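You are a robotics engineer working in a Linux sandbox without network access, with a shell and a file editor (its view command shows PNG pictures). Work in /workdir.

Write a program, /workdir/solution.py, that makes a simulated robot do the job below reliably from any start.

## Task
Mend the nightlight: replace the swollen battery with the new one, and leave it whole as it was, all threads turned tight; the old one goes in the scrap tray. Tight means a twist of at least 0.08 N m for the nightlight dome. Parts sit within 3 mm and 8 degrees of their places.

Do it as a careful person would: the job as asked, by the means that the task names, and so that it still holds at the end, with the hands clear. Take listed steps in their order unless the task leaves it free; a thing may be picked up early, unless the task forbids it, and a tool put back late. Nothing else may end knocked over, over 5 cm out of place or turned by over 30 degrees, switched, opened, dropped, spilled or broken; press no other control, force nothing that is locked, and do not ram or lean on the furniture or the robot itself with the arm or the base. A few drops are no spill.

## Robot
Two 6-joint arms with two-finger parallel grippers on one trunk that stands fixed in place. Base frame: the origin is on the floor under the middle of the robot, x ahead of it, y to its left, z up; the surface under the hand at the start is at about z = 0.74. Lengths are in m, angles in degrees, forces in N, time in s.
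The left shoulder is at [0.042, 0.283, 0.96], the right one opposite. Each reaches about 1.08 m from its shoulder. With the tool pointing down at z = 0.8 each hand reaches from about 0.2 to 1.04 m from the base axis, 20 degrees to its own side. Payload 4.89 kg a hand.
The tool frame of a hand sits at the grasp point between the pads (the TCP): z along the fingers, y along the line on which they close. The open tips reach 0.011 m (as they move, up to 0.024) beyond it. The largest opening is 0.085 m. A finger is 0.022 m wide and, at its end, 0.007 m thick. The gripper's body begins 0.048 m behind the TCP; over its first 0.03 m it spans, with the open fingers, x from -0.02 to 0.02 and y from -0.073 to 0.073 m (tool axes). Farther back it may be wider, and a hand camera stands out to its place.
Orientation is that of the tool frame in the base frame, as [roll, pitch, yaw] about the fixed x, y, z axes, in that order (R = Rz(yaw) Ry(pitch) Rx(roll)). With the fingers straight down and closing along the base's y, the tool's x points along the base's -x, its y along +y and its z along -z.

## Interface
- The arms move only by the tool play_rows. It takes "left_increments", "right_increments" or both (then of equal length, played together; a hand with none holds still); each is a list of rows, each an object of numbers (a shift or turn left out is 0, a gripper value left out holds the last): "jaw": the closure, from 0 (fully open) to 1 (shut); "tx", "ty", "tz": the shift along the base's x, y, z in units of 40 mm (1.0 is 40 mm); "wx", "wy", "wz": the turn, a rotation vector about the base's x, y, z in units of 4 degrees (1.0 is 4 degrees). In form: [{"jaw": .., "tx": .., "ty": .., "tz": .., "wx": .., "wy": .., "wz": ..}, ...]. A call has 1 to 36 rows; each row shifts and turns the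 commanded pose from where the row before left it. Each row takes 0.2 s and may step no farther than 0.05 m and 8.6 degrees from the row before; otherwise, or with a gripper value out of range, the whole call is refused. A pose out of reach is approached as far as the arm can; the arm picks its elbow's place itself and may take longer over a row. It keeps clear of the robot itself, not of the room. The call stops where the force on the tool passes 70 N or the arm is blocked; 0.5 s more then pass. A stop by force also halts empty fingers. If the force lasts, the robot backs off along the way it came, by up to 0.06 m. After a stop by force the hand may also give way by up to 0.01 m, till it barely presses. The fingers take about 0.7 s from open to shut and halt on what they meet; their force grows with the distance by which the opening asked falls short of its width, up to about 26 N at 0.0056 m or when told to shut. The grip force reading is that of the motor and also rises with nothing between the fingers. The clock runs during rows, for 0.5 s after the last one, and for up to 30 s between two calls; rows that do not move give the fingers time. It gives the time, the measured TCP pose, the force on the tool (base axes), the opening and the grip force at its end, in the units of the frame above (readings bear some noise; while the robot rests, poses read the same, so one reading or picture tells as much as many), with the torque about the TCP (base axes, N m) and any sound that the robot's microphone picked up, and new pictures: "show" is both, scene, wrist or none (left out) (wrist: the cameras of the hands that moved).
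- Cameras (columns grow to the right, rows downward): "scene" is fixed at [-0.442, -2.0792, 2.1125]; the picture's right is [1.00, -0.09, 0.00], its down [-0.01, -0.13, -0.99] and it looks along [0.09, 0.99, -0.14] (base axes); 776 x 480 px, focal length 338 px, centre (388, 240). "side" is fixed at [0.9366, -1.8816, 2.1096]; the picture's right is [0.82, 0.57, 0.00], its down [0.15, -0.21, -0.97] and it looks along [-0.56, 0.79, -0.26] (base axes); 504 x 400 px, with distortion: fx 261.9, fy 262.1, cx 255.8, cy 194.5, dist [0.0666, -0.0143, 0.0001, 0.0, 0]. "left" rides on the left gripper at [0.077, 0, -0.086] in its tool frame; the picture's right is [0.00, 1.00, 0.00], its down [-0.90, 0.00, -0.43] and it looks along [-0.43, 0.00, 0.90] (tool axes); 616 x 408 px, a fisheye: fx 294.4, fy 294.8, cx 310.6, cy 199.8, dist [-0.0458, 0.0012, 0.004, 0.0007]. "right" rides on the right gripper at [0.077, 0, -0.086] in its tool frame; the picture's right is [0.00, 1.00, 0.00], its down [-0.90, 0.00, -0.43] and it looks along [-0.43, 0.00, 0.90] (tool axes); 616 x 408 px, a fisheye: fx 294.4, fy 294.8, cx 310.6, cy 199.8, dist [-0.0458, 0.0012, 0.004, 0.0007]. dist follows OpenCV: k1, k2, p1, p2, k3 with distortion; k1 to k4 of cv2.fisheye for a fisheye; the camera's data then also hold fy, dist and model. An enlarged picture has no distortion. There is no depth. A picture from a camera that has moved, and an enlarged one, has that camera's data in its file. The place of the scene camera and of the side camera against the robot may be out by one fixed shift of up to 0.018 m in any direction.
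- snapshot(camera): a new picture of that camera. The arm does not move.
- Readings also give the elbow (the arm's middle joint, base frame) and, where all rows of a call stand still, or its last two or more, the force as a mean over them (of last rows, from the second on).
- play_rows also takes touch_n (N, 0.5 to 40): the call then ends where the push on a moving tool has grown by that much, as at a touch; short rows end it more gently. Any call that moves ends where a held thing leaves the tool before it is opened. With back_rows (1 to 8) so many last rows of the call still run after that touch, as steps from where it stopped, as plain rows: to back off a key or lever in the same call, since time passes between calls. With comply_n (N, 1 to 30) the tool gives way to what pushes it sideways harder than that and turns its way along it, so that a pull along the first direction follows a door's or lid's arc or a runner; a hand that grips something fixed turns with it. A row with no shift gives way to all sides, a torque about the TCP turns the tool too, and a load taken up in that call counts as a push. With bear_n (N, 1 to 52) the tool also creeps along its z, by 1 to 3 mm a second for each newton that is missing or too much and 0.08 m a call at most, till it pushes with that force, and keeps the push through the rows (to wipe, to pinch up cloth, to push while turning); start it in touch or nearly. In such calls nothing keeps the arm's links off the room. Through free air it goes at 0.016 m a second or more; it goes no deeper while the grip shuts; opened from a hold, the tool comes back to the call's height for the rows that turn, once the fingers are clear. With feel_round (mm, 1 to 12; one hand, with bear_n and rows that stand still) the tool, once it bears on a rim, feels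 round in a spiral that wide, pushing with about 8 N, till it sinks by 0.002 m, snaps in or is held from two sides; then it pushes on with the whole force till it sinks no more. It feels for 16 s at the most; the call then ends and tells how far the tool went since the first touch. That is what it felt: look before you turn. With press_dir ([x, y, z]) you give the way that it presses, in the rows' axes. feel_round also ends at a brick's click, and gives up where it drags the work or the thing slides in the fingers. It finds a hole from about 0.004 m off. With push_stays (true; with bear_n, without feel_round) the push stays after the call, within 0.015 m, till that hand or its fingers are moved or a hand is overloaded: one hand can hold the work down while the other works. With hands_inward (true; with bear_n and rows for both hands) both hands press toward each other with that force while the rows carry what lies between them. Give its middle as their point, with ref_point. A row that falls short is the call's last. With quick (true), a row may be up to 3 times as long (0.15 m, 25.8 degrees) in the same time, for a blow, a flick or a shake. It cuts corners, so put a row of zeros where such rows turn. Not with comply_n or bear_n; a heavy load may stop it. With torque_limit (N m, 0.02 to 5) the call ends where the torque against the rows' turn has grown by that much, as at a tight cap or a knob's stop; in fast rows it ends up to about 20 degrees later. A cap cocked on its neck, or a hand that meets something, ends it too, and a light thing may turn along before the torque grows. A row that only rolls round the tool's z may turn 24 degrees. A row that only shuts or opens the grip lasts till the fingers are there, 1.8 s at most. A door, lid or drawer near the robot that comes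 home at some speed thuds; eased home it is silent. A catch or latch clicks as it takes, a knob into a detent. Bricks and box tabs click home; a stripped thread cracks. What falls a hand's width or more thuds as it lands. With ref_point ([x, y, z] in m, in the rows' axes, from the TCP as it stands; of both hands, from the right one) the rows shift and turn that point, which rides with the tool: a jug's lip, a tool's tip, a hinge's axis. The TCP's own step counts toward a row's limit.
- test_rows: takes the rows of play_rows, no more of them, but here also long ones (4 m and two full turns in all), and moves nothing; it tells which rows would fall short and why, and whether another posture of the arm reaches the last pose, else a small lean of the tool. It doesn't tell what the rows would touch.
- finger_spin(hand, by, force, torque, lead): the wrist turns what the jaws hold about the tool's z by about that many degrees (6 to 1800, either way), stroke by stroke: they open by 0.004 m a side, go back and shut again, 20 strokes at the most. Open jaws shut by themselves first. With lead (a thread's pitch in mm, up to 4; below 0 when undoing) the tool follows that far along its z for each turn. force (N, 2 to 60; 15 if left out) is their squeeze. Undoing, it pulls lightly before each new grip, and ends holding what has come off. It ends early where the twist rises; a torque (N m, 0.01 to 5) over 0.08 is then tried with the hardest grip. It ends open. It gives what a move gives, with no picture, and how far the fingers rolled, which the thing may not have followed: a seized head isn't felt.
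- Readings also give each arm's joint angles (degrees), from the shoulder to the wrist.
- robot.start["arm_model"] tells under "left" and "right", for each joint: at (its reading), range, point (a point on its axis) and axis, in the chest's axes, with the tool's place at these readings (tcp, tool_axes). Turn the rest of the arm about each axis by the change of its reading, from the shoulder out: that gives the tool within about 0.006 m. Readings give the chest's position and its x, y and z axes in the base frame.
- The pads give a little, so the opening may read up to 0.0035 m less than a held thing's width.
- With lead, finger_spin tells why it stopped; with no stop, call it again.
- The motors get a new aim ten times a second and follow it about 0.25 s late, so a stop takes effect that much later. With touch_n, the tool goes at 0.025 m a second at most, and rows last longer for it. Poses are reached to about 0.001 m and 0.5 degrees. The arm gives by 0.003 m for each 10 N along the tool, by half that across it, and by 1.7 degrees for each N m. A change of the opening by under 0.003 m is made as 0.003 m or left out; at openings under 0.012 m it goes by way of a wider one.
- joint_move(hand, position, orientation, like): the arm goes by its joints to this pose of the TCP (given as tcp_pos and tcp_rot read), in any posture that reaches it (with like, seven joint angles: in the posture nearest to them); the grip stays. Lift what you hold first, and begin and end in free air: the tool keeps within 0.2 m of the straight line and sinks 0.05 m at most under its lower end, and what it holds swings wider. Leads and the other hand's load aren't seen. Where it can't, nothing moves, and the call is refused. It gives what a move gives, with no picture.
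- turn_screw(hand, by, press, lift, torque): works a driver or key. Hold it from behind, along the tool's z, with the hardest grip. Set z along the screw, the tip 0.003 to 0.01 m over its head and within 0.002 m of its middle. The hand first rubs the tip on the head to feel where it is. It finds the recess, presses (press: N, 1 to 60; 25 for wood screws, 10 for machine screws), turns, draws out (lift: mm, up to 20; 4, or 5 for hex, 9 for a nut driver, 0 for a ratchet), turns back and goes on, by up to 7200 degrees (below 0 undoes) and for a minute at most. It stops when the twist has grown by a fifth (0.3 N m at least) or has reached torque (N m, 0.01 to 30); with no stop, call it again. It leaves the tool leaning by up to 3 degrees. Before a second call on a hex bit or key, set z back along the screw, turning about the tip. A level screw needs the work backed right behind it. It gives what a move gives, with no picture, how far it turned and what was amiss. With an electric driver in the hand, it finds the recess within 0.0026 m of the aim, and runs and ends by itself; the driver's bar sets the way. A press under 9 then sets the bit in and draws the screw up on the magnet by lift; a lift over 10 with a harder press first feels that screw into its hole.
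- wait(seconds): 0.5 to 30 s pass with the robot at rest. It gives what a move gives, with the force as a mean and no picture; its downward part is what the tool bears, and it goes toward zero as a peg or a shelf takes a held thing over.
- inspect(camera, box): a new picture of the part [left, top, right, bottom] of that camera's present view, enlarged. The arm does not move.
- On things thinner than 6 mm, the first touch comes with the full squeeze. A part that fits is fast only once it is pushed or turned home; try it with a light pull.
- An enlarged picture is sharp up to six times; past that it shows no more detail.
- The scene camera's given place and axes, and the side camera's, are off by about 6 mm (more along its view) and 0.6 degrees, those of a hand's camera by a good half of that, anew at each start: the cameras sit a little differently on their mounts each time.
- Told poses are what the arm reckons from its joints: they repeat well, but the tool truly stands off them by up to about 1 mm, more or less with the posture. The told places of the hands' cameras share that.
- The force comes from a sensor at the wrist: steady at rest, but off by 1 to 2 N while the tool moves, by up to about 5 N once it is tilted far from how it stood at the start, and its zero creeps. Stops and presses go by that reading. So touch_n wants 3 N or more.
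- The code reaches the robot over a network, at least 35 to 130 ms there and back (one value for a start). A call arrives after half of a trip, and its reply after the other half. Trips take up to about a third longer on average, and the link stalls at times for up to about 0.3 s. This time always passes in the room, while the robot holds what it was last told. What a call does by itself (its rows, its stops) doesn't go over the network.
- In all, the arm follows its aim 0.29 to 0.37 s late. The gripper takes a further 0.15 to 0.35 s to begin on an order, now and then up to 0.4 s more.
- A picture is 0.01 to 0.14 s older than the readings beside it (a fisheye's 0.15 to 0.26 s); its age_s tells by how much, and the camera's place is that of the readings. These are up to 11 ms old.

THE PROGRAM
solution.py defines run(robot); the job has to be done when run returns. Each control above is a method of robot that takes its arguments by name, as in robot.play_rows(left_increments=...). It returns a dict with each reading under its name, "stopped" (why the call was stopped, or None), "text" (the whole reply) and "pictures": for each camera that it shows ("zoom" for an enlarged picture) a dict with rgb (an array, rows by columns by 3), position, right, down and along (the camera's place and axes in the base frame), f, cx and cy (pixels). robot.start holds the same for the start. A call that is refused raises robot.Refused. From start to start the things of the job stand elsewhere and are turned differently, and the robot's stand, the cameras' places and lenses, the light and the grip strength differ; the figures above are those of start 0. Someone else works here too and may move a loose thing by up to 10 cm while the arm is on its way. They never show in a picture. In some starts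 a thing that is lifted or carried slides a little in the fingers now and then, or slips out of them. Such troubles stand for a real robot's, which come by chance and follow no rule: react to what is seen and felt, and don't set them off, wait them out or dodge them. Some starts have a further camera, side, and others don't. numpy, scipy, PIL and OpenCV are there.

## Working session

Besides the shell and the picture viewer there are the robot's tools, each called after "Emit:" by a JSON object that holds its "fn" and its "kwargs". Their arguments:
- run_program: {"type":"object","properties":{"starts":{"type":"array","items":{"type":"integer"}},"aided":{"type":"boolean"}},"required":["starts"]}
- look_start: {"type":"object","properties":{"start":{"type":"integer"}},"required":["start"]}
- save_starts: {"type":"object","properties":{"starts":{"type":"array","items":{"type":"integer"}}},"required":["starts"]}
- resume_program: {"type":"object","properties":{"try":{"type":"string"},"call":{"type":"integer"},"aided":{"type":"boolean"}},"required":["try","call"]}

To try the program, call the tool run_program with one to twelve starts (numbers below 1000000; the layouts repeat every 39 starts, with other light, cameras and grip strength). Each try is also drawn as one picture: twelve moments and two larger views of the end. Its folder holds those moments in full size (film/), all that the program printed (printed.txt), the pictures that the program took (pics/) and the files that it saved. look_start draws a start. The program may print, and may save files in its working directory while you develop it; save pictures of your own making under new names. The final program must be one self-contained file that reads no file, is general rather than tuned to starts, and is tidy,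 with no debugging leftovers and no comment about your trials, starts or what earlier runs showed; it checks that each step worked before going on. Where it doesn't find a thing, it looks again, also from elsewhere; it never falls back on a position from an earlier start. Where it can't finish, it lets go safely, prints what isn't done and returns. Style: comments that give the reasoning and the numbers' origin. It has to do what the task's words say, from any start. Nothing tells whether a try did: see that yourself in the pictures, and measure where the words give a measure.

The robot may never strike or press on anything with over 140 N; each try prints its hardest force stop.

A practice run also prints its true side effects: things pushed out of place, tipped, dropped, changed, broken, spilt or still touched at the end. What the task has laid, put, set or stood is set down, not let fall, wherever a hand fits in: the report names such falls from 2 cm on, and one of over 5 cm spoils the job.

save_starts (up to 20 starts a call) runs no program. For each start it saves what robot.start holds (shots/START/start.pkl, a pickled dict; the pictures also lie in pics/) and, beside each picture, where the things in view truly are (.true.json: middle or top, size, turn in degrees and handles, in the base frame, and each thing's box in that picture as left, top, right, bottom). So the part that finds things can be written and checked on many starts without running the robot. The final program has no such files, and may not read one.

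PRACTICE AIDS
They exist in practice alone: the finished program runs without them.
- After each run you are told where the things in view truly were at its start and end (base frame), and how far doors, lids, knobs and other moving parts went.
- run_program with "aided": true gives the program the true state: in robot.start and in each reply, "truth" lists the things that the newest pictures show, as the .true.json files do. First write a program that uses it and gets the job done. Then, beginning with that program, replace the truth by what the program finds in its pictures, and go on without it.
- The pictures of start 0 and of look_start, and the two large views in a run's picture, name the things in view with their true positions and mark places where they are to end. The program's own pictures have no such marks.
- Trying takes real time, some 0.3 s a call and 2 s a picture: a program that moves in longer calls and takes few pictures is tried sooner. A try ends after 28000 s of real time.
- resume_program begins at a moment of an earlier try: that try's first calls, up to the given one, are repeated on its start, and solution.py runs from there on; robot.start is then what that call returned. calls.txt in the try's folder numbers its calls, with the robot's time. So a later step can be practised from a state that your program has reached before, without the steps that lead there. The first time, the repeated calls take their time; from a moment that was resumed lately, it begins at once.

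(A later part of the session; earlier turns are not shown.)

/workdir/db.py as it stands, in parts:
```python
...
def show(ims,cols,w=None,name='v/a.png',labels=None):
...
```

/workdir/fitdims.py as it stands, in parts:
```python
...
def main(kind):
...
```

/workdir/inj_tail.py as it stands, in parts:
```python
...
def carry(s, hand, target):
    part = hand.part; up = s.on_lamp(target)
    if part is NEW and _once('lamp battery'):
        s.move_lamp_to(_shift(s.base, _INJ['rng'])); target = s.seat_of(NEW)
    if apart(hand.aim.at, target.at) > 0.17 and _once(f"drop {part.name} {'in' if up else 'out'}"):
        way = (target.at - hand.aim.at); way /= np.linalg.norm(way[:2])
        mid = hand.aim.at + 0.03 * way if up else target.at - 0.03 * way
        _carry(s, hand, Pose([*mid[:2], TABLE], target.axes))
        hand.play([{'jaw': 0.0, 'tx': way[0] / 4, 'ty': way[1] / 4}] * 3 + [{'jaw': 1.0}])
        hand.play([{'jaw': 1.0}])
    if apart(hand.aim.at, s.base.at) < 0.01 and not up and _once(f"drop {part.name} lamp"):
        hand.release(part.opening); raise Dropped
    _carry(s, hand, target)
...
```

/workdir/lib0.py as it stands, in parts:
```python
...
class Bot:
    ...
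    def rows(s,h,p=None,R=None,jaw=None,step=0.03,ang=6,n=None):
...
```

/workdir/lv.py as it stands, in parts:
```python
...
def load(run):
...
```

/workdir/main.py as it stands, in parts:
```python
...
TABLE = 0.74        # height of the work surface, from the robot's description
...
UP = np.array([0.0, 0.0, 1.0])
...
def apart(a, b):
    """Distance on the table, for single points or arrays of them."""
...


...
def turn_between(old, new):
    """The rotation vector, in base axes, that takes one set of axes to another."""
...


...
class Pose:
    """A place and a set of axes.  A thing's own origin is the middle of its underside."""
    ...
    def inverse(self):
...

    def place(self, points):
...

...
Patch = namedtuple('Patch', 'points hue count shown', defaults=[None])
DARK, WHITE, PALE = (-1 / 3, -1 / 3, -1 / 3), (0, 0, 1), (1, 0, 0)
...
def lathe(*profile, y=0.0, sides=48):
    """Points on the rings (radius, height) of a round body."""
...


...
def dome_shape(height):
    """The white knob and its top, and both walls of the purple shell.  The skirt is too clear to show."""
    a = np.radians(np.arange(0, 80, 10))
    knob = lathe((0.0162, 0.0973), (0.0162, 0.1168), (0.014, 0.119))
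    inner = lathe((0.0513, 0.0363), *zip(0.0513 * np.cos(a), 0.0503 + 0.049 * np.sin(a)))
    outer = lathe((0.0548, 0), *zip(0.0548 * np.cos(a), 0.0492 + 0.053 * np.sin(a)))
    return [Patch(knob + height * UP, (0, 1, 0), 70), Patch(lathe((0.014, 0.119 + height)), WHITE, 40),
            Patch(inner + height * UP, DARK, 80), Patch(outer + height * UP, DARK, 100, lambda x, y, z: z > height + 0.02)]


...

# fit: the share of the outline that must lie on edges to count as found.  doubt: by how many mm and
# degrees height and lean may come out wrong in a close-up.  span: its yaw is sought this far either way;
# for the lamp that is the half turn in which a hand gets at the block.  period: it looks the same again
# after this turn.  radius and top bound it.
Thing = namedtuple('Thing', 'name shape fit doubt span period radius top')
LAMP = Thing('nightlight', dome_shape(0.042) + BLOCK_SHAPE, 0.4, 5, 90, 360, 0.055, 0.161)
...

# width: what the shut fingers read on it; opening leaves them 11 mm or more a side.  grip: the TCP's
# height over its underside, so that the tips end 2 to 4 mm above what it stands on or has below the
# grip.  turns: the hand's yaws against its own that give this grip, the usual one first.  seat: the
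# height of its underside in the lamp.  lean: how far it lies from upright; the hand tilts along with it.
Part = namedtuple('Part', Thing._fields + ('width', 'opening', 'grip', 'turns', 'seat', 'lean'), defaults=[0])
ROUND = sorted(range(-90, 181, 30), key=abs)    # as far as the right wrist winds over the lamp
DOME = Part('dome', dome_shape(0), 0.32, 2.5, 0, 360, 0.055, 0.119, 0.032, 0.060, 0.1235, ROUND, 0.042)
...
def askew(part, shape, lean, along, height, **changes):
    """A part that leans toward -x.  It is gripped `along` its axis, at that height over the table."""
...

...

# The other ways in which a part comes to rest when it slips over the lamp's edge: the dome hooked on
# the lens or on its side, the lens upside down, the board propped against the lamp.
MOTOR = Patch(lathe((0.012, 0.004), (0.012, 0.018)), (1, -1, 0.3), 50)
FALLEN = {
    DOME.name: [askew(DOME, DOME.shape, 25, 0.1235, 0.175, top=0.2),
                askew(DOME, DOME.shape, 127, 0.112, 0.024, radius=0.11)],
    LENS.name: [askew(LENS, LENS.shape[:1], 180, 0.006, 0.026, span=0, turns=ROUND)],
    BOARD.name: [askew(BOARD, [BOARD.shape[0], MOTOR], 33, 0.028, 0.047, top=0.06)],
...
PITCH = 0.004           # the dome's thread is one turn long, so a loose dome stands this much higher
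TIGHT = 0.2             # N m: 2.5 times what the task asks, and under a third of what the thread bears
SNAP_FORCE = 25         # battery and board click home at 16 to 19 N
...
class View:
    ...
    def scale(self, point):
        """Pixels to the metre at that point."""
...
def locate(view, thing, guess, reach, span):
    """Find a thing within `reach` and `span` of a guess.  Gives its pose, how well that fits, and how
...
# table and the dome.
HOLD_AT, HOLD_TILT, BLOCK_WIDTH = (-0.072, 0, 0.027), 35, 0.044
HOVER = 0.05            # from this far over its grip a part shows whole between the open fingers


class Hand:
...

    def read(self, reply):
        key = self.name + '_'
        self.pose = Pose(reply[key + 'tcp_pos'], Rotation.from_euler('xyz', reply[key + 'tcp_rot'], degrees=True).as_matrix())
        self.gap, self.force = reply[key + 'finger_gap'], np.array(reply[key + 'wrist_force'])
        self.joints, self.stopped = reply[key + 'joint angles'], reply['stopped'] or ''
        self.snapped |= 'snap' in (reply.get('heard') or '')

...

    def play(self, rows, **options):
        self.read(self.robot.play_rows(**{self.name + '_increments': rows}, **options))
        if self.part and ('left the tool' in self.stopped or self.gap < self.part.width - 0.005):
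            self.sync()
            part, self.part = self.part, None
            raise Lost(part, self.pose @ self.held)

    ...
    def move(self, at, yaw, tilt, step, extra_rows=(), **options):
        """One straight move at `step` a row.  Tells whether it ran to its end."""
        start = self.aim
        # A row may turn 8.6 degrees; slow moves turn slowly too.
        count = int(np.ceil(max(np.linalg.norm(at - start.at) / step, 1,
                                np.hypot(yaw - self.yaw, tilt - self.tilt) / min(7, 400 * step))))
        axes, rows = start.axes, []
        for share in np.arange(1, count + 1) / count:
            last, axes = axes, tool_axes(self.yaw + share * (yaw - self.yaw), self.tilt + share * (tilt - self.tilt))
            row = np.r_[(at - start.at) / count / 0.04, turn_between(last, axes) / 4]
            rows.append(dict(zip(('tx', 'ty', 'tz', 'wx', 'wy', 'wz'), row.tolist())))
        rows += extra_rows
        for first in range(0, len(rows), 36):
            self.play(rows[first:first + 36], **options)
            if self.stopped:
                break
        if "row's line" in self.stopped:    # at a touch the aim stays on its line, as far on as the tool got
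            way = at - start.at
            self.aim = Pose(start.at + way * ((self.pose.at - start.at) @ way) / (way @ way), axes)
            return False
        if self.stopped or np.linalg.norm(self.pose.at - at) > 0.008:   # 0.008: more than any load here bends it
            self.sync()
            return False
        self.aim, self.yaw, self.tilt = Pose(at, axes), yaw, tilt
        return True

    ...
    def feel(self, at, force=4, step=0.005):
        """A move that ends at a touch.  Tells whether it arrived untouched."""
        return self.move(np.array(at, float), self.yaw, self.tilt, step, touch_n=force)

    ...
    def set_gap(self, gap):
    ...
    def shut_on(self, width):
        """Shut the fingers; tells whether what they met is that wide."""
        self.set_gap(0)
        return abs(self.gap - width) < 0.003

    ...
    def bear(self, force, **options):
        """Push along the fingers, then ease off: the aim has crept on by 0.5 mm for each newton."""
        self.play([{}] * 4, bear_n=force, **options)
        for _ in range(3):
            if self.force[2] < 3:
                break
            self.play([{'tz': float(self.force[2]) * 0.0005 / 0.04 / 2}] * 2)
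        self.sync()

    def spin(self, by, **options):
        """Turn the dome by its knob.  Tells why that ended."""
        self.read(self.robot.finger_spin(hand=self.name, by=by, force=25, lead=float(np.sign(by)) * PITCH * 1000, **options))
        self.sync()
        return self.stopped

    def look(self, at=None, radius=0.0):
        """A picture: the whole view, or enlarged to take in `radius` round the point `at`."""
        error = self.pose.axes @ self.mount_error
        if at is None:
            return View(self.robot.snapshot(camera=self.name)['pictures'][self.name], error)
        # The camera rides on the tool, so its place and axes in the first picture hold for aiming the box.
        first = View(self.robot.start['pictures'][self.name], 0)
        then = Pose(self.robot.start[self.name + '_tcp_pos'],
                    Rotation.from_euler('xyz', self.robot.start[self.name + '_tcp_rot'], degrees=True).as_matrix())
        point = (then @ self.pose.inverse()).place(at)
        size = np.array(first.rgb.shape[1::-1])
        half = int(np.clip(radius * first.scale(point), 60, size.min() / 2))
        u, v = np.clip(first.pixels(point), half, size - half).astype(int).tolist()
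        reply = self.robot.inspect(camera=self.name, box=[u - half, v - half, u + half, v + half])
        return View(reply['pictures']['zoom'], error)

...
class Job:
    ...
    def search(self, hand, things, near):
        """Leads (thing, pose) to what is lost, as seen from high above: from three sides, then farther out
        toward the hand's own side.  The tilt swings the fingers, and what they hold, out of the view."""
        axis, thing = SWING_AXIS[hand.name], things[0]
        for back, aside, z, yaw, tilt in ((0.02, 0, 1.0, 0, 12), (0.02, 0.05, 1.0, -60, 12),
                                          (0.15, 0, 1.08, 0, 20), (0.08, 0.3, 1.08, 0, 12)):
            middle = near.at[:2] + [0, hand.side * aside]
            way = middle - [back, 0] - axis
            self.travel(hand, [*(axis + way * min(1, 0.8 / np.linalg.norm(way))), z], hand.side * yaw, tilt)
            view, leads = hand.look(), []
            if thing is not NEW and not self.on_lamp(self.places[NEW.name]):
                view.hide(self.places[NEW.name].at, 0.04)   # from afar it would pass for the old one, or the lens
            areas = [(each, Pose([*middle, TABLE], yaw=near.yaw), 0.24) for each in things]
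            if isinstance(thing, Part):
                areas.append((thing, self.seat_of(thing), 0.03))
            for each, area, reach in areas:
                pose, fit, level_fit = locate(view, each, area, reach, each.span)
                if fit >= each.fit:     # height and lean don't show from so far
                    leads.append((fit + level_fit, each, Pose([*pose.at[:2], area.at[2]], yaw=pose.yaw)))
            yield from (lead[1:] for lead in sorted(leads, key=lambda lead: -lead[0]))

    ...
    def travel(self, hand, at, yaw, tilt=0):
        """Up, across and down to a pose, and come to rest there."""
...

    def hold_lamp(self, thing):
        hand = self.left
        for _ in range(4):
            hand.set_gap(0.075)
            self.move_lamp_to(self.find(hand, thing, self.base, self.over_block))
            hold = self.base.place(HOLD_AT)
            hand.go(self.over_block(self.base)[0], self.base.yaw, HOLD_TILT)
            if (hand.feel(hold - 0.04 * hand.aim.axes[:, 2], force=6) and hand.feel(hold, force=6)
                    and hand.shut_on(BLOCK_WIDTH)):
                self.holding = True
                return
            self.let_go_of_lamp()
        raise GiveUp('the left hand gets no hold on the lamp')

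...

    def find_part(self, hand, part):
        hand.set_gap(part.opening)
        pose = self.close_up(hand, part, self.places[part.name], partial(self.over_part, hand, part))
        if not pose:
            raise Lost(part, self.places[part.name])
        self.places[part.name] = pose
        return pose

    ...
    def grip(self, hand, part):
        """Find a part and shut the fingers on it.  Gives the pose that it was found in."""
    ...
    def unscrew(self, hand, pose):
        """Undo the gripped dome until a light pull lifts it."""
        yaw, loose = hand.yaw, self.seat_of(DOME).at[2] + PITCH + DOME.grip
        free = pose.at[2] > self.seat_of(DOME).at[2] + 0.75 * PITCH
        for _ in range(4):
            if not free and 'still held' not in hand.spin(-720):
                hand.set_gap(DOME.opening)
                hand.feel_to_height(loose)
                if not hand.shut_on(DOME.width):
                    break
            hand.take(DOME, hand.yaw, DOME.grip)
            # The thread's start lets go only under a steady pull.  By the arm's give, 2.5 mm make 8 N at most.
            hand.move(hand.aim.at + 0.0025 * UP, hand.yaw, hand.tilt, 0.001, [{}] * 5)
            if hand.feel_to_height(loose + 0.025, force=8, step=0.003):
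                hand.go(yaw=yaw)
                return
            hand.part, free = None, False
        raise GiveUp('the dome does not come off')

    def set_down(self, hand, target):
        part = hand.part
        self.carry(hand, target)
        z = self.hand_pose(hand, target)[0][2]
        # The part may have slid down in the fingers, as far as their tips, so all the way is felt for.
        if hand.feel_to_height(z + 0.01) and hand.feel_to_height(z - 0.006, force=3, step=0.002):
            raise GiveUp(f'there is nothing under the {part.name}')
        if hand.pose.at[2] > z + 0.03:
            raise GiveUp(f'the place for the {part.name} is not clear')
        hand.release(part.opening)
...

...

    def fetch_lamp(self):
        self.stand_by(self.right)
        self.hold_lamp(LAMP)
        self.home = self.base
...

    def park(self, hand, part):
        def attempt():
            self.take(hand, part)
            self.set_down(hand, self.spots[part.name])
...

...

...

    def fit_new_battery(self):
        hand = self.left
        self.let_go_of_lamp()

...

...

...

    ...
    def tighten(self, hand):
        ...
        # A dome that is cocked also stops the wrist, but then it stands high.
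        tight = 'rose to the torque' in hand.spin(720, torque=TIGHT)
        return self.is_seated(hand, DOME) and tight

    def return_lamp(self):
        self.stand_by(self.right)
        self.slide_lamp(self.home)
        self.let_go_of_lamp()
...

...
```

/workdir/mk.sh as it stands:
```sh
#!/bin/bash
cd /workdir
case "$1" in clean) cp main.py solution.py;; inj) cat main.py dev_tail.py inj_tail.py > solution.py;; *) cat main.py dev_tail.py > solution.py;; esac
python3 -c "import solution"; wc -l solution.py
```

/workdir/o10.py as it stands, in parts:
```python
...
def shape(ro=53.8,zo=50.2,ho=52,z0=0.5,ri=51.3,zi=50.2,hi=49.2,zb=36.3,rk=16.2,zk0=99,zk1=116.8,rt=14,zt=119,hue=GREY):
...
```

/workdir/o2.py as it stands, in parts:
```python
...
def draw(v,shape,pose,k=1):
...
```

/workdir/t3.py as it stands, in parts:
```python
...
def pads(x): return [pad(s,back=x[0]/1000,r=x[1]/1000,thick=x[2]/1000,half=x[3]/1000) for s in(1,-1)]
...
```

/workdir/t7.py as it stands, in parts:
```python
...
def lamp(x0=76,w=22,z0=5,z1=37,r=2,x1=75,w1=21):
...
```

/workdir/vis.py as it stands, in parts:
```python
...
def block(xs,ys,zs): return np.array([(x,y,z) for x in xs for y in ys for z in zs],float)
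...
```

```bash
cd /workdir; export OMP_NUM_THREADS=1; for r in 12 14 15; do echo == $r; awk '/INJECT/{f=1} f' runs/033_start$r/log.txt | grep SEE | grep -v "dome\* " | cut -c1-120; done; python3 lv.py 033_start12 8,12,17,21 760
```

```text
== 12
   SEE #6 dome fit 0.24/0.17 LOW at [640.5, -158.7, 740.0] yaw -10.1 lean 0.0 d 
   SEE #8 dome** fit 0.23/0.21 LOW at [643.1, 39.4, 740.0] yaw -4.0 lean 0.0 d 
   SEE #9 dome fit 0.19/0.18 LOW at [684.9, 26.8, 782.0] yaw -10.0 lean 0.0 d [-25.1, -13.2, -0.0]
   SEE #10 dome fit 0.35/0.20 at [710.3, 42.7, 739.9] yaw -10.0 lean 0.0 d 
   SEE #12 dome** fit 0.24/0.22 LOW at [623.0, 81.1, 740.0] yaw 148.8 lean 0.0 d 
   SEE #13 dome fit 0.24/0.18 LOW at [694.2, -5.5, 786.8] yaw -10.0 lean 1.7 d [-15.8, -45.5, 4.8]
   SEE #14 dome fit 0.23/0.11 LOW at [700.3, 39.2, 740.0] yaw -9.9 lean 0.0 d [-10.0, -3.5, -0.0]
   SEE #15 dome fit 0.24/0.20 LOW at [637.0, -165.5, 740.0] yaw -10.0 lean 0.0 d 
   SEE #17 dome** fit 0.29/0.22 LOW at [652.2, 32.4, 740.0] yaw 10.4 lean 0.0 d 
   SEE #18 dome fit 0.14/0.14 LOW at [682.5, 44.3, 782.0] yaw -10.0 lean 0.0 d [-27.5, 4.3, 0.0]
   SEE #19 dome fit 0.29/0.23 LOW at [635.6, -162.1, 740.0] yaw -10.0 lean 0.0 d 
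   SEE #21 dome** fit 0.23/0.16 LOW at [807.6, -373.1, 740.0] yaw -175.8 lean 0.0 d 
   SEE #22 dome fit 0.17/0.12 LOW at [701.2, 3.4, 782.0] yaw -10.0 lean 0.0 d [-8.8, -36.6, -0.0]
== 14
   SEE #6 dome fit 0.38/0.29 at [708.7, 45.9, 740.0] yaw -10.1 lean 0.0 d 
   SEE #8 dome** fit 0.56/0.37 at [684.6, -224.1, 739.9] yaw -92.7 lean 0.0 d 
   SEE #9 dome fit 0.24/0.16 LOW at [690.4, 38.1, 774.3] yaw -10.0 lean 2.9 d [-19.6, -1.9, -7.7]
   SEE #10 dome** fit 0.17/0.08 LOW at [669.0, -358.2, 739.9] yaw -114.2 lean 0.0 d [-15.6, -134.1, -0.1]
   SEE #11 dome fit 0.23/0.14 LOW at [701.7, 44.0, 740.0] yaw -10.0 lean 0.0 d [-7.0, -1.9, -0.0]
   SEE #12 dome fit 0.33/0.23 at [711.3, 46.5, 739.9] yaw -10.1 lean 0.0 d 
   SEE #14 dome** fit 0.24/0.21 LOW at [578.6, 68.9, 740.0] yaw 29.9 lean 0.0 d 
   SEE #15 dome fit 0.12/0.11 LOW at [703.7, 57.7, 782.0] yaw -10.0 lean 0.0 d [-6.3, 17.7, -0.0]
   SEE #16 dome fit 0.18/0.14 LOW at [706.3, 43.1, 747.3] yaw -10.1 lean 0.8 d [-5.0, -3.4, 7.3]
   SEE #17 dome fit 0.22/0.21 LOW at [703.3, -227.2, 740.0] yaw -10.1 lean 0.0 d 
   SEE #19 dome** fit 0.51/0.39 at [680.8, -226.2, 740.0] yaw -88.9 lean 0.0 d 
   SEE #20 dome fit 0.17/0.14 LOW at [682.8, 46.9, 782.0] yaw -10.0 lean 0.0 d [-27.2, 6.9, 0.0]
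   SEE #21 dome** fit 0.20/0.00 LOW at [685.5, -261.7, 743.2] yaw -70.4 lean 1.5 d [4.7, -35.6, 3.2]
   SEE #22 dome fit 0.18/0.17 LOW at [678.4, -275.0, 740.0] yaw -10.1 lean 0.0 d 
   SEE #24 dome** fit 0.23/0.20 LOW at [751.6, -269.8, 740.0] yaw -163.9 lean 0.0 d 
   SEE #25 dome fit 0.16/0.16 LOW at [699.7, 12.3, 782.0] yaw -10.0 lean 0.0 d [-10.3, -27.7, -0.0]
== 15
   SEE #6 dome fit 0.39/0.30 at [713.0, 41.8, 739.9] yaw -10.0 lean 0.0 d 
   SEE #8 dome** fit 0.24/0.22 LOW at [592.5, 24.8, 740.0] yaw 49.6 lean 0.0 d 
   SEE #9 dome fit 0.26/0.16 LOW at [689.0, 44.4, 772.8] yaw -10.0 lean 5.5 d [-21.0, 4.4, -9.2]
   SEE #10 dome fit 0.25/0.11 LOW at [702.5, 38.5, 739.9] yaw -10.0 lean 0.0 d [-10.6, -3.2, -0.1]
   SEE #11 dome fit 0.35/0.24 at [710.7, 44.5, 739.8] yaw -10.0 lean 0.0 d 
   SEE #13 dome** fit 0.23/0.21 LOW at [578.3, 74.9, 740.0] yaw -0.9 lean 0.0 d 
   SEE #14 dome fit 0.18/0.08 LOW at [687.3, 61.6, 774.9] yaw -10.0 lean 8.6 d [-22.7, 21.6, -7.1]
   SEE #15 dome fit 0.22/0.10 LOW at [702.9, 41.9, 739.9] yaw -10.0 lean 0.0 d [-7.9, -2.6, -0.1]
   SEE #16 dome fit 0.15/0.14 LOW at [478.6, 64.1, 740.0] yaw -10.0 lean 0.0 d 
   SEE #18 dome** fit 0.21/0.20 LOW at [774.8, -226.3, 740.0] yaw -104.3 lean 0.0 d 
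   SEE #19 dome fit 0.17/0.15 LOW at [679.1, 45.6, 782.0] yaw -10.0 lean 0.0 d [-30.9, 5.6, -0.0]
   SEE #20 dome fit 0.35/0.29 at [631.3, -502.7, 740.0] yaw -10.0 lean 0.0 d 
   SEE #22 dome** fit 0.38/0.35 at [615.7, -466.8, 739.9] yaw -69.2 lean 0.0 d 
   SEE #23 dome fit 0.14/0.12 LOW at [711.4, 14.4, 782.0] yaw -10.0 lean 0.0 d [1.4, -25.6, 0.0]
   SEE #24 dome** fit 0.14/0.11 LOW at [638.5, -461.9, 740.5] yaw -87.3 lean 5.4 d [22.8, 4.9, 0.5]
   SEE #25 dome fit 0.24/0.16 LOW at [638.1, -517.3, 743.3] yaw -10.0 lean 2.2 d [6.9, -14.6, 3.3]
```

```bash
cd /workdir; export OMP_NUM_THREADS=1; python3 lv.py 033_start14 8,10,19,21 760
```

```text
(no output)
```

View /workdir/v/a.png

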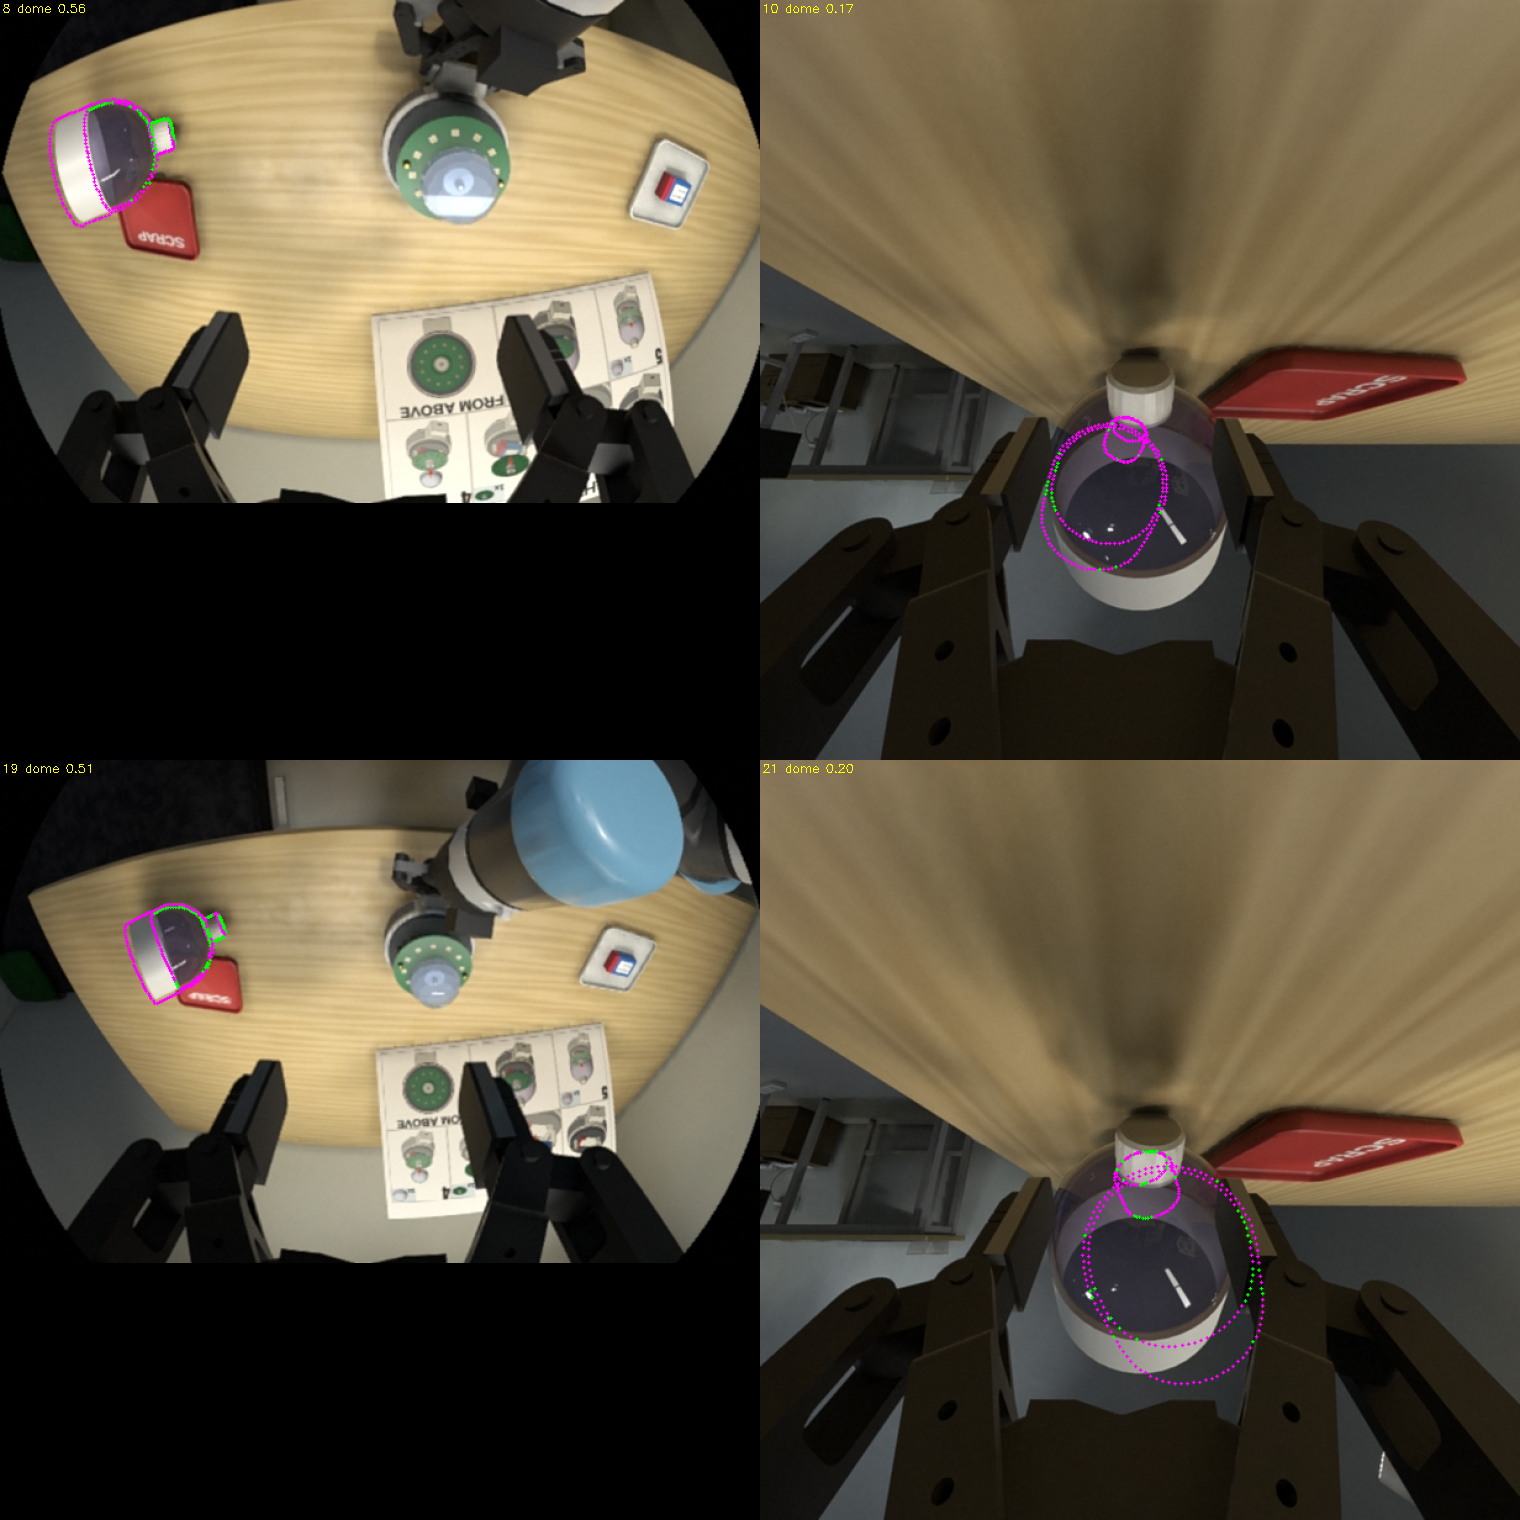

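```bash
cd /workdir; export OMP_NUM_THREADS=1; cat > td.py <<'E'
import numpy as np, sys, lv, db, main as M
from main import *
from o2 import draw
a=np.radians(np.arange(0,80,10))
knob=DOME.shape[0]
shell=lathe((0.0548,0.0363),*zip(0.0548*np.cos(a),0.0492+0.053*np.sin(a)))
skirt=lathe((0.054,0.0),(0.054,0.0363))
def mk(h):
    return askew(DOME,[Patch(knob.points,WHITE,60),Patch(shell,DARK,100),Patch(skirt,WHITE,100)],127,0.112,h,radius=0.11)
T=mk(0.024)
ims=[];lab=[]
for run in ('033_start12','033_start14','033_start15'):
    L=lv.load(run)
    for k,e in enumerate(L):
        if e['way']!=2: continue
        t=e['truth']['nightlight dome']
        p,f,lf=locate(e['view'],T,e['guess'],e['reach'],e['span'])
        c=p.place(Rotation.from_euler('y',-127,degrees=True).as_matrix()@np.array([0,0,0.0595-0.112])+[0,0,0.024])
        print(run,k,e['reach'],'old %.2f new %.2f/%.2f'%(e['fit'],f,lf),np.round((c-t['centre'])*1000),round(p.yaw),round(p.lean))
        if apart(c,t['centre'])<0.03 or e['reach']<0.1: ims.append(draw(e['view'],T.shape,p)); lab.append(f'{run[-2:]} {k} {f:.2f}')
db.show(ims[:12],4,380,labels=lab[:12])
E
python3 td.py
```

```text
033_start12 8 0.24 old 0.23 new 0.57/0.37 [-3.  3.  8.] -171 0
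033_start12 12 0.24 old 0.24 new 0.27/0.21 [ 69. 208.   9.] -135 0
033_start12 17 0.24 old 0.29 new 0.50/0.32 [-6. -1.  9.] -173 0
033_start12 21 0.24 old 0.23 new 0.57/0.38 [-5. -4.  9.] -168 0
033_start14 8 0.24 old 0.56 new 0.77/0.32 [-5. 12.  9.] -94 0
033_start14 10 0.03 old 0.17 new 0.52/0.05 [  4. 130.   9.] -96 0
033_start14 14 0.24 old 0.24 new 0.23/0.22 [ 17. 310.   9.] 44 0
033_start14 19 0.24 old 0.51 new 0.54/0.46 [1. 7. 9.] -96 0
033_start14 21 0.03 old 0.20 new 0.49/0.03 [ -1. 126.   9.] -90 0
033_start14 24 0.24 old 0.23 new 0.60/0.34 [ 1. -2.  9.] -97 0
033_start15 8 0.24 old 0.24 new 0.29/0.23 [ 70. 560.   9.] 154 0
033_start15 13 0.24 old 0.23 new 0.26/0.22 [ 54. 552.   9.] -4 0
033_start15 18 0.24 old 0.21 new 0.28/0.27 [118. 257.   9.] -12 0
033_start15 22 0.24 old 0.38 new 0.25/0.23 [-17.  28.   9.] -97 0
033_start15 24 0.03 old 0.14 new 0.22/0.18 [-15.  34.   9.] -58 0
```

View /workdir/v/a.png

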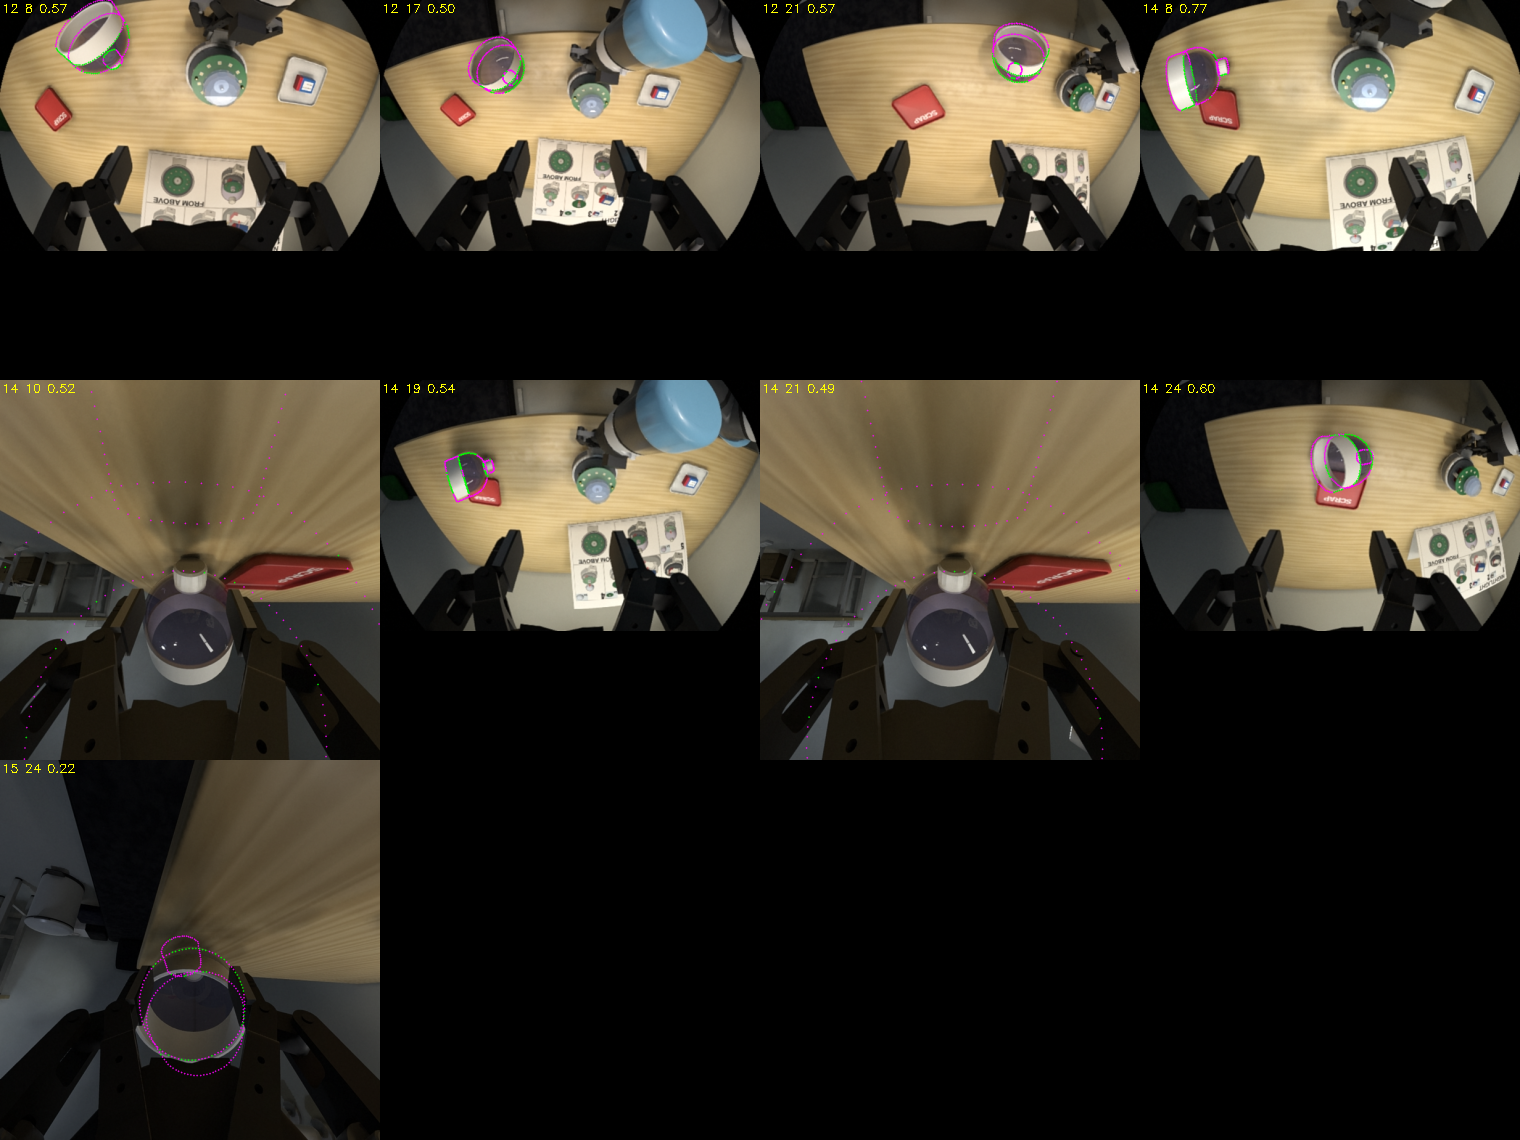

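```bash
cd /workdir; python3 - <<'E'
s=open('main.py').read()
def rep(a,b,n=1):
    global s
    assert s.count(a)==n,(a,s.count(a))
    s=s.replace(a,b)
rep('''# The other ways in which a part comes to rest when it slips over the lamp's edge: the dome hooked on
# the lens or on its side, the lens upside down, the board propped against the lamp.
MOTOR = Patch(lathe((0.012, 0.004), (0.012, 0.018)), (1, -1, 0.3), 50)
FALLEN = {
    DOME.name: [askew(DOME, DOME.shape, 25, 0.1235, 0.175, top=0.2),
                askew(DOME, DOME.shape, 127, 0.112, 0.024, radius=0.11)],
''','''# Other ways in which a part can come to rest if it slips over the lamp's edge: the dome hooked on the
# lens, the lens upside down, the board propped against the lamp, the battery on its back or its side.
MOTOR = Patch(lathe((0.012, 0.004), (0.012, 0.018)), (1, -1, 0.3), 50)
FALLEN = {
    DOME.name: [askew(DOME, DOME.shape, 25, DOME.grip, 0.175, top=0.2)],
''')
rep('''    """The white knob and its top, and both walls of the purple shell.  The skirt is too clear to show."""''',
    '''    """The white knob and its top, and both walls of the purple shell, which hides the skirt from above."""''')
open('main.py','w').write(s)
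E
awk 'length>118{print FILENAME":"FNR": "length": "$0}' main.py; python3 -m pyflakes main.py 2>&1 | head
```

```text
main.py:160: 123:             Patch(inner + height * UP, DARK, 80), Patch(outer + height * UP, DARK, 100, lambda x, y, z: z > height + 0.02)]
main.py:222: 119:     return part._replace(shape=shape, lean=lean, grip=height, **{'span': 180, 'period': 360, 'turns': (0,), **changes})
main.py:425: 119:         index = np.clip(np.rint((ways - self.cells[0, 0]) / self.CELL).astype(int), 0, np.subtract(self.room.shape, 1))
main.py:493: 126:         self.pose = Pose(reply[key + 'tcp_pos'], Rotation.from_euler('xyz', reply[key + 'tcp_rot'], degrees=True).as_matrix())
main.py:602: 125:         self.read(self.robot.finger_spin(hand=self.name, by=by, force=25, lead=float(np.sign(by)) * PITCH * 1000, **options))
python3.13: No module named pyflakes
```

```bash
cd /workdir; python3 - <<'E'
s=open('main.py').read()
def rep(a,b,n=1):
    global s
    assert s.count(a)==n,(a,s.count(a))
    s=s.replace(a,b)
rep('''            Patch(inner + height * UP, DARK, 80), Patch(outer + height * UP, DARK, 100, lambda x, y, z: z > height + 0.02)]''',
'''            Patch(inner + height * UP, DARK, 80),
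            Patch(outer + height * UP, DARK, 100, lambda x, y, z: z > height + 0.02)]''')
rep('''    return part._replace(shape=shape, lean=lean, grip=height, **{'span': 180, 'period': 360, 'turns': (0,), **changes})''',
'''    return part._replace(shape=shape, lean=lean, grip=height, span=180, period=360, turns=(0,))._replace(**changes)''')
rep('''        index = np.clip(np.rint((ways - self.cells[0, 0]) / self.CELL).astype(int), 0, np.subtract(self.room.shape, 1))
''','''        index = np.rint((ways - self.cells[0, 0]) / self.CELL).astype(int)
        index = np.clip(index, 0, np.subtract(self.room.shape, 1))
''')
rep('''    def read(self, reply):
        key = self.name + '_'
        self.pose = Pose(reply[key + 'tcp_pos'], Rotation.from_euler('xyz', reply[key + 'tcp_rot'], degrees=True).as_matrix())
''','''    def pose_in(self, reply):
        turn = Rotation.from_euler('xyz', reply[self.name + '_tcp_rot'], degrees=True)
        return Pose(reply[self.name + '_tcp_pos'], turn.as_matrix())

    def read(self, reply):
        key = self.name + '_'
        self.pose = self.pose_in(reply)
''')
rep('''        then = Pose(self.robot.start[self.name + '_tcp_pos'],
                    Rotation.from_euler('xyz', self.robot.start[self.name + '_tcp_rot'], degrees=True).as_matrix())
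        point = (then @ self.pose.inverse()).place(at)
''','''        point = (self.pose_in(self.robot.start) @ self.pose.inverse()).place(at)
''')
rep('''        half = int(np.clip(radius * first.scale(point), 60, size.min() / 2))
''','''        half = int(np.clip(radius * first.scale(point), 60, size.min() / 2))    # a smaller box shows no more
''')
rep('''        """Turn the dome by its knob.  Tells why that ended."""
        self.read(self.robot.finger_spin(hand=self.name, by=by, force=25, lead=float(np.sign(by)) * PITCH * 1000, **options))
''','''        """Turn the dome by its knob, with the full grip, following the thread.  Tells why that ended."""
        lead = float(np.sign(by)) * PITCH * 1000
        self.read(self.robot.finger_spin(hand=self.name, by=by, force=25, lead=lead, **options))
''')
rep('''HOVER = 0.05            # from this far over its grip a part shows whole between the open fingers
''','''HOVER = 0.05            # from this far over its grip a part shows whole between the open fingers
ROW_SHIFT, ROW_TURN, MOST_ROWS = 0.04, 4, 36    # the units and the limit of play_rows
''')
rep("row = np.r_[(at - start.at) / count / 0.04, turn_between(last, axes) / 4]","row = np.r_[(at - start.at) / count / ROW_SHIFT, turn_between(last, axes) / ROW_TURN]")
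rep('''        for first in range(0, len(rows), 36):
            self.play(rows[first:first + 36], **options)''','''        for first in range(0, len(rows), MOST_ROWS):
            self.play(rows[first:first + MOST_ROWS], **options)''')
rep("float(self.force[2]) * 0.0005 / 0.04 / 2","float(self.force[2]) * 0.0005 / ROW_SHIFT / 2")
rep('''        """A move that ends at a touch.  Tells whether it arrived untouched."""''',
'''        """A move that ends at a touch (the moving sensor errs by 2 N).  Tells whether it arrived untouched."""''')
rep('''        """Shut the fingers; tells whether what they met is that wide."""''',
'''        """Shut the fingers; tells whether what they met is that wide, within the give of the pads."""''')
rep('''    def play(self, rows, **options):
''','''    def play(self, rows, **options):
        """Every move goes through here, so a part that has left the fingers is noticed at once."""
''')
rep('''# fit: the share of the outline that must lie on edges to count as found.  doubt: by how many mm and
# degrees height and lean may come out wrong in a close-up.  span: its yaw is sought this far either way;
# for the lamp that is the half turn in which a hand gets at the block.  period: it looks the same again
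# after this turn.  radius and top bound it.
''','''# fit:    the share of the outline that must lie on edges; it lies between what the thing itself and what
#         its surroundings give.
# doubt:  by how many mm and degrees height and lean may come out wrong in a close-up.
# span:   its yaw is sought this far either way; for the lamp, the half turn in which a hand gets at the block.
# period: it looks the same again after this turn.
# radius and top bound it.
''')
rep('''# width: what the shut fingers read on it; opening leaves them 11 mm or more a side.  grip: the TCP's
# height over its underside, so that the tips end 2 to 4 mm above what it stands on or has below the
# grip.  turns: the hand's yaws against its own that give this grip, the usual one first.  seat: the
# height of its underside in the lamp.  lean: how far it lies from upright; the hand tilts along with it.
''','''# width:  what the shut fingers read on it; opening leaves them 11 mm or more a side.
# grip:   the TCP's height over its underside, so that the tips end 2 to 4 mm above what lies under them.
# turns:  the hand's yaws against its own that give this grip, the usual one first.
# seat:   the height of its underside in the lamp.
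# lean:   how far it lies from upright; the hand tilts along with it.
''')
rep('''            areas = [(each, Pose([*middle, TABLE], yaw=near.yaw), 0.24) for each in things]
''','''            # 0.24 takes in the 0.1 by which someone may move a thing, and most of what a part rolls.
            areas = [(each, Pose([*middle, TABLE], yaw=near.yaw), 0.24) for each in things]
''')
rep('''            self.travel(hand, [*(axis + way * min(1, 0.8 / np.linalg.norm(way))), z], hand.side * yaw, tilt)
''','''            way *= min(1, 0.8 / np.linalg.norm(way))    # the arm's reach at this height
            self.travel(hand, [*(axis + way), z], hand.side * yaw, tilt)
''')
rep('''HOLD_AT, HOLD_TILT, BLOCK_WIDTH = (-0.072, 0, 0.027), 35, 0.044
''','''HOLD_AT, HOLD_TILT = (-0.072, 0, 0.027), 35
BLOCK_WIDTH, BLOCK_OPENING = 0.044, 0.075       # what the fingers read on it, and 15 mm a side more
''')
rep("hand.set_gap(0.075)","hand.set_gap(BLOCK_OPENING)",2)
rep('''    def hold_lamp(self, thing):
''','''    def hold_lamp(self, thing):
        """Find the lamp, whole or opened, and grip its block.  A touch on the way means that it has moved."""
''')
rep('''    def find_part(self, hand, part):
''','''    def find_part(self, hand, part):
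        """Open the fingers for a part, and measure it from over the place where it was left."""
''')
rep('''    def set_down(self, hand, target):
''','''    def set_down(self, hand, target):
        """Carry the held part to `target`, and let go of it only once it is felt to stand."""
''')
rep('''    def park(self, hand, part):
''','''    def park(self, hand, part):
        """Take a part from wherever it is to its spot on the table."""
''')
rep('''    def fetch_lamp(self):
''','''    def fetch_lamp(self):
        """Slide the lamp to the work place.  The left hand keeps its hold, against the twist and the pulls."""
''')
rep('''    def fit_new_battery(self):
''','''    def fit_new_battery(self):
        """The left hand does this, as the spare lies on its side.  A straight push needs no hold on the lamp."""
''')
rep('''    def return_lamp(self):
''','''    def return_lamp(self):
        """Slide the lamp back to where it stood, let go, and see that it is whole and within the 5 cm allowed."""
''')
rep('''        tight = 'rose to the torque' in hand.spin(720, torque=TIGHT)''','''        tight = 'rose to the torque' in hand.spin(SPIN, torque=TIGHT)''')
rep("hand.spin(-720)","hand.spin(-SPIN)")
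rep('''TIGHT = 0.2  ''','''SPIN = 720              # twice the thread, which leaves room for strokes that slip
TIGHT = 0.2  ''')
open('main.py','w').write(s)
E
awk 'length>116{print FILENAME":"FNR": "length": "$0}' main.py; sed -i 's/hand.release(part.opening); raise Dropped/hand.release(part.opening); raise Lost(part, hand.pose @ hand.held)/' inj_tail.py; ./mk.sh inj; python3 - <<'E'
import ast,re
s=open('/workdir/main.py').read()
t=ast.parse(s)
names=[n.name for n in ast.walk(t) if isinstance(n,(ast.FunctionDef,ast.ClassDef))]+[x.id for n in t.body if isinstance(n,ast.Assign) for x in ast.walk(n.targets[0]) if isinstance(x,ast.Name)]
print([n for n in names if len(re.findall(r'\b'+n+r'\b',s))<2])
E
```

```text
main.py:191: 117:     Patch(lathe((0.0113, 0.0185)) - [0.007, 0.004, 0], DARK, 80, lambda x, y, z: np.minimum(x, y) > -0.008),  # stain
main.py:540: 117:             last, axes = axes, tool_axes(self.yaw + share * (yaw - self.yaw), self.tilt + share * (tilt - self.tilt))
1285 solution.py
['__matmul__']
```

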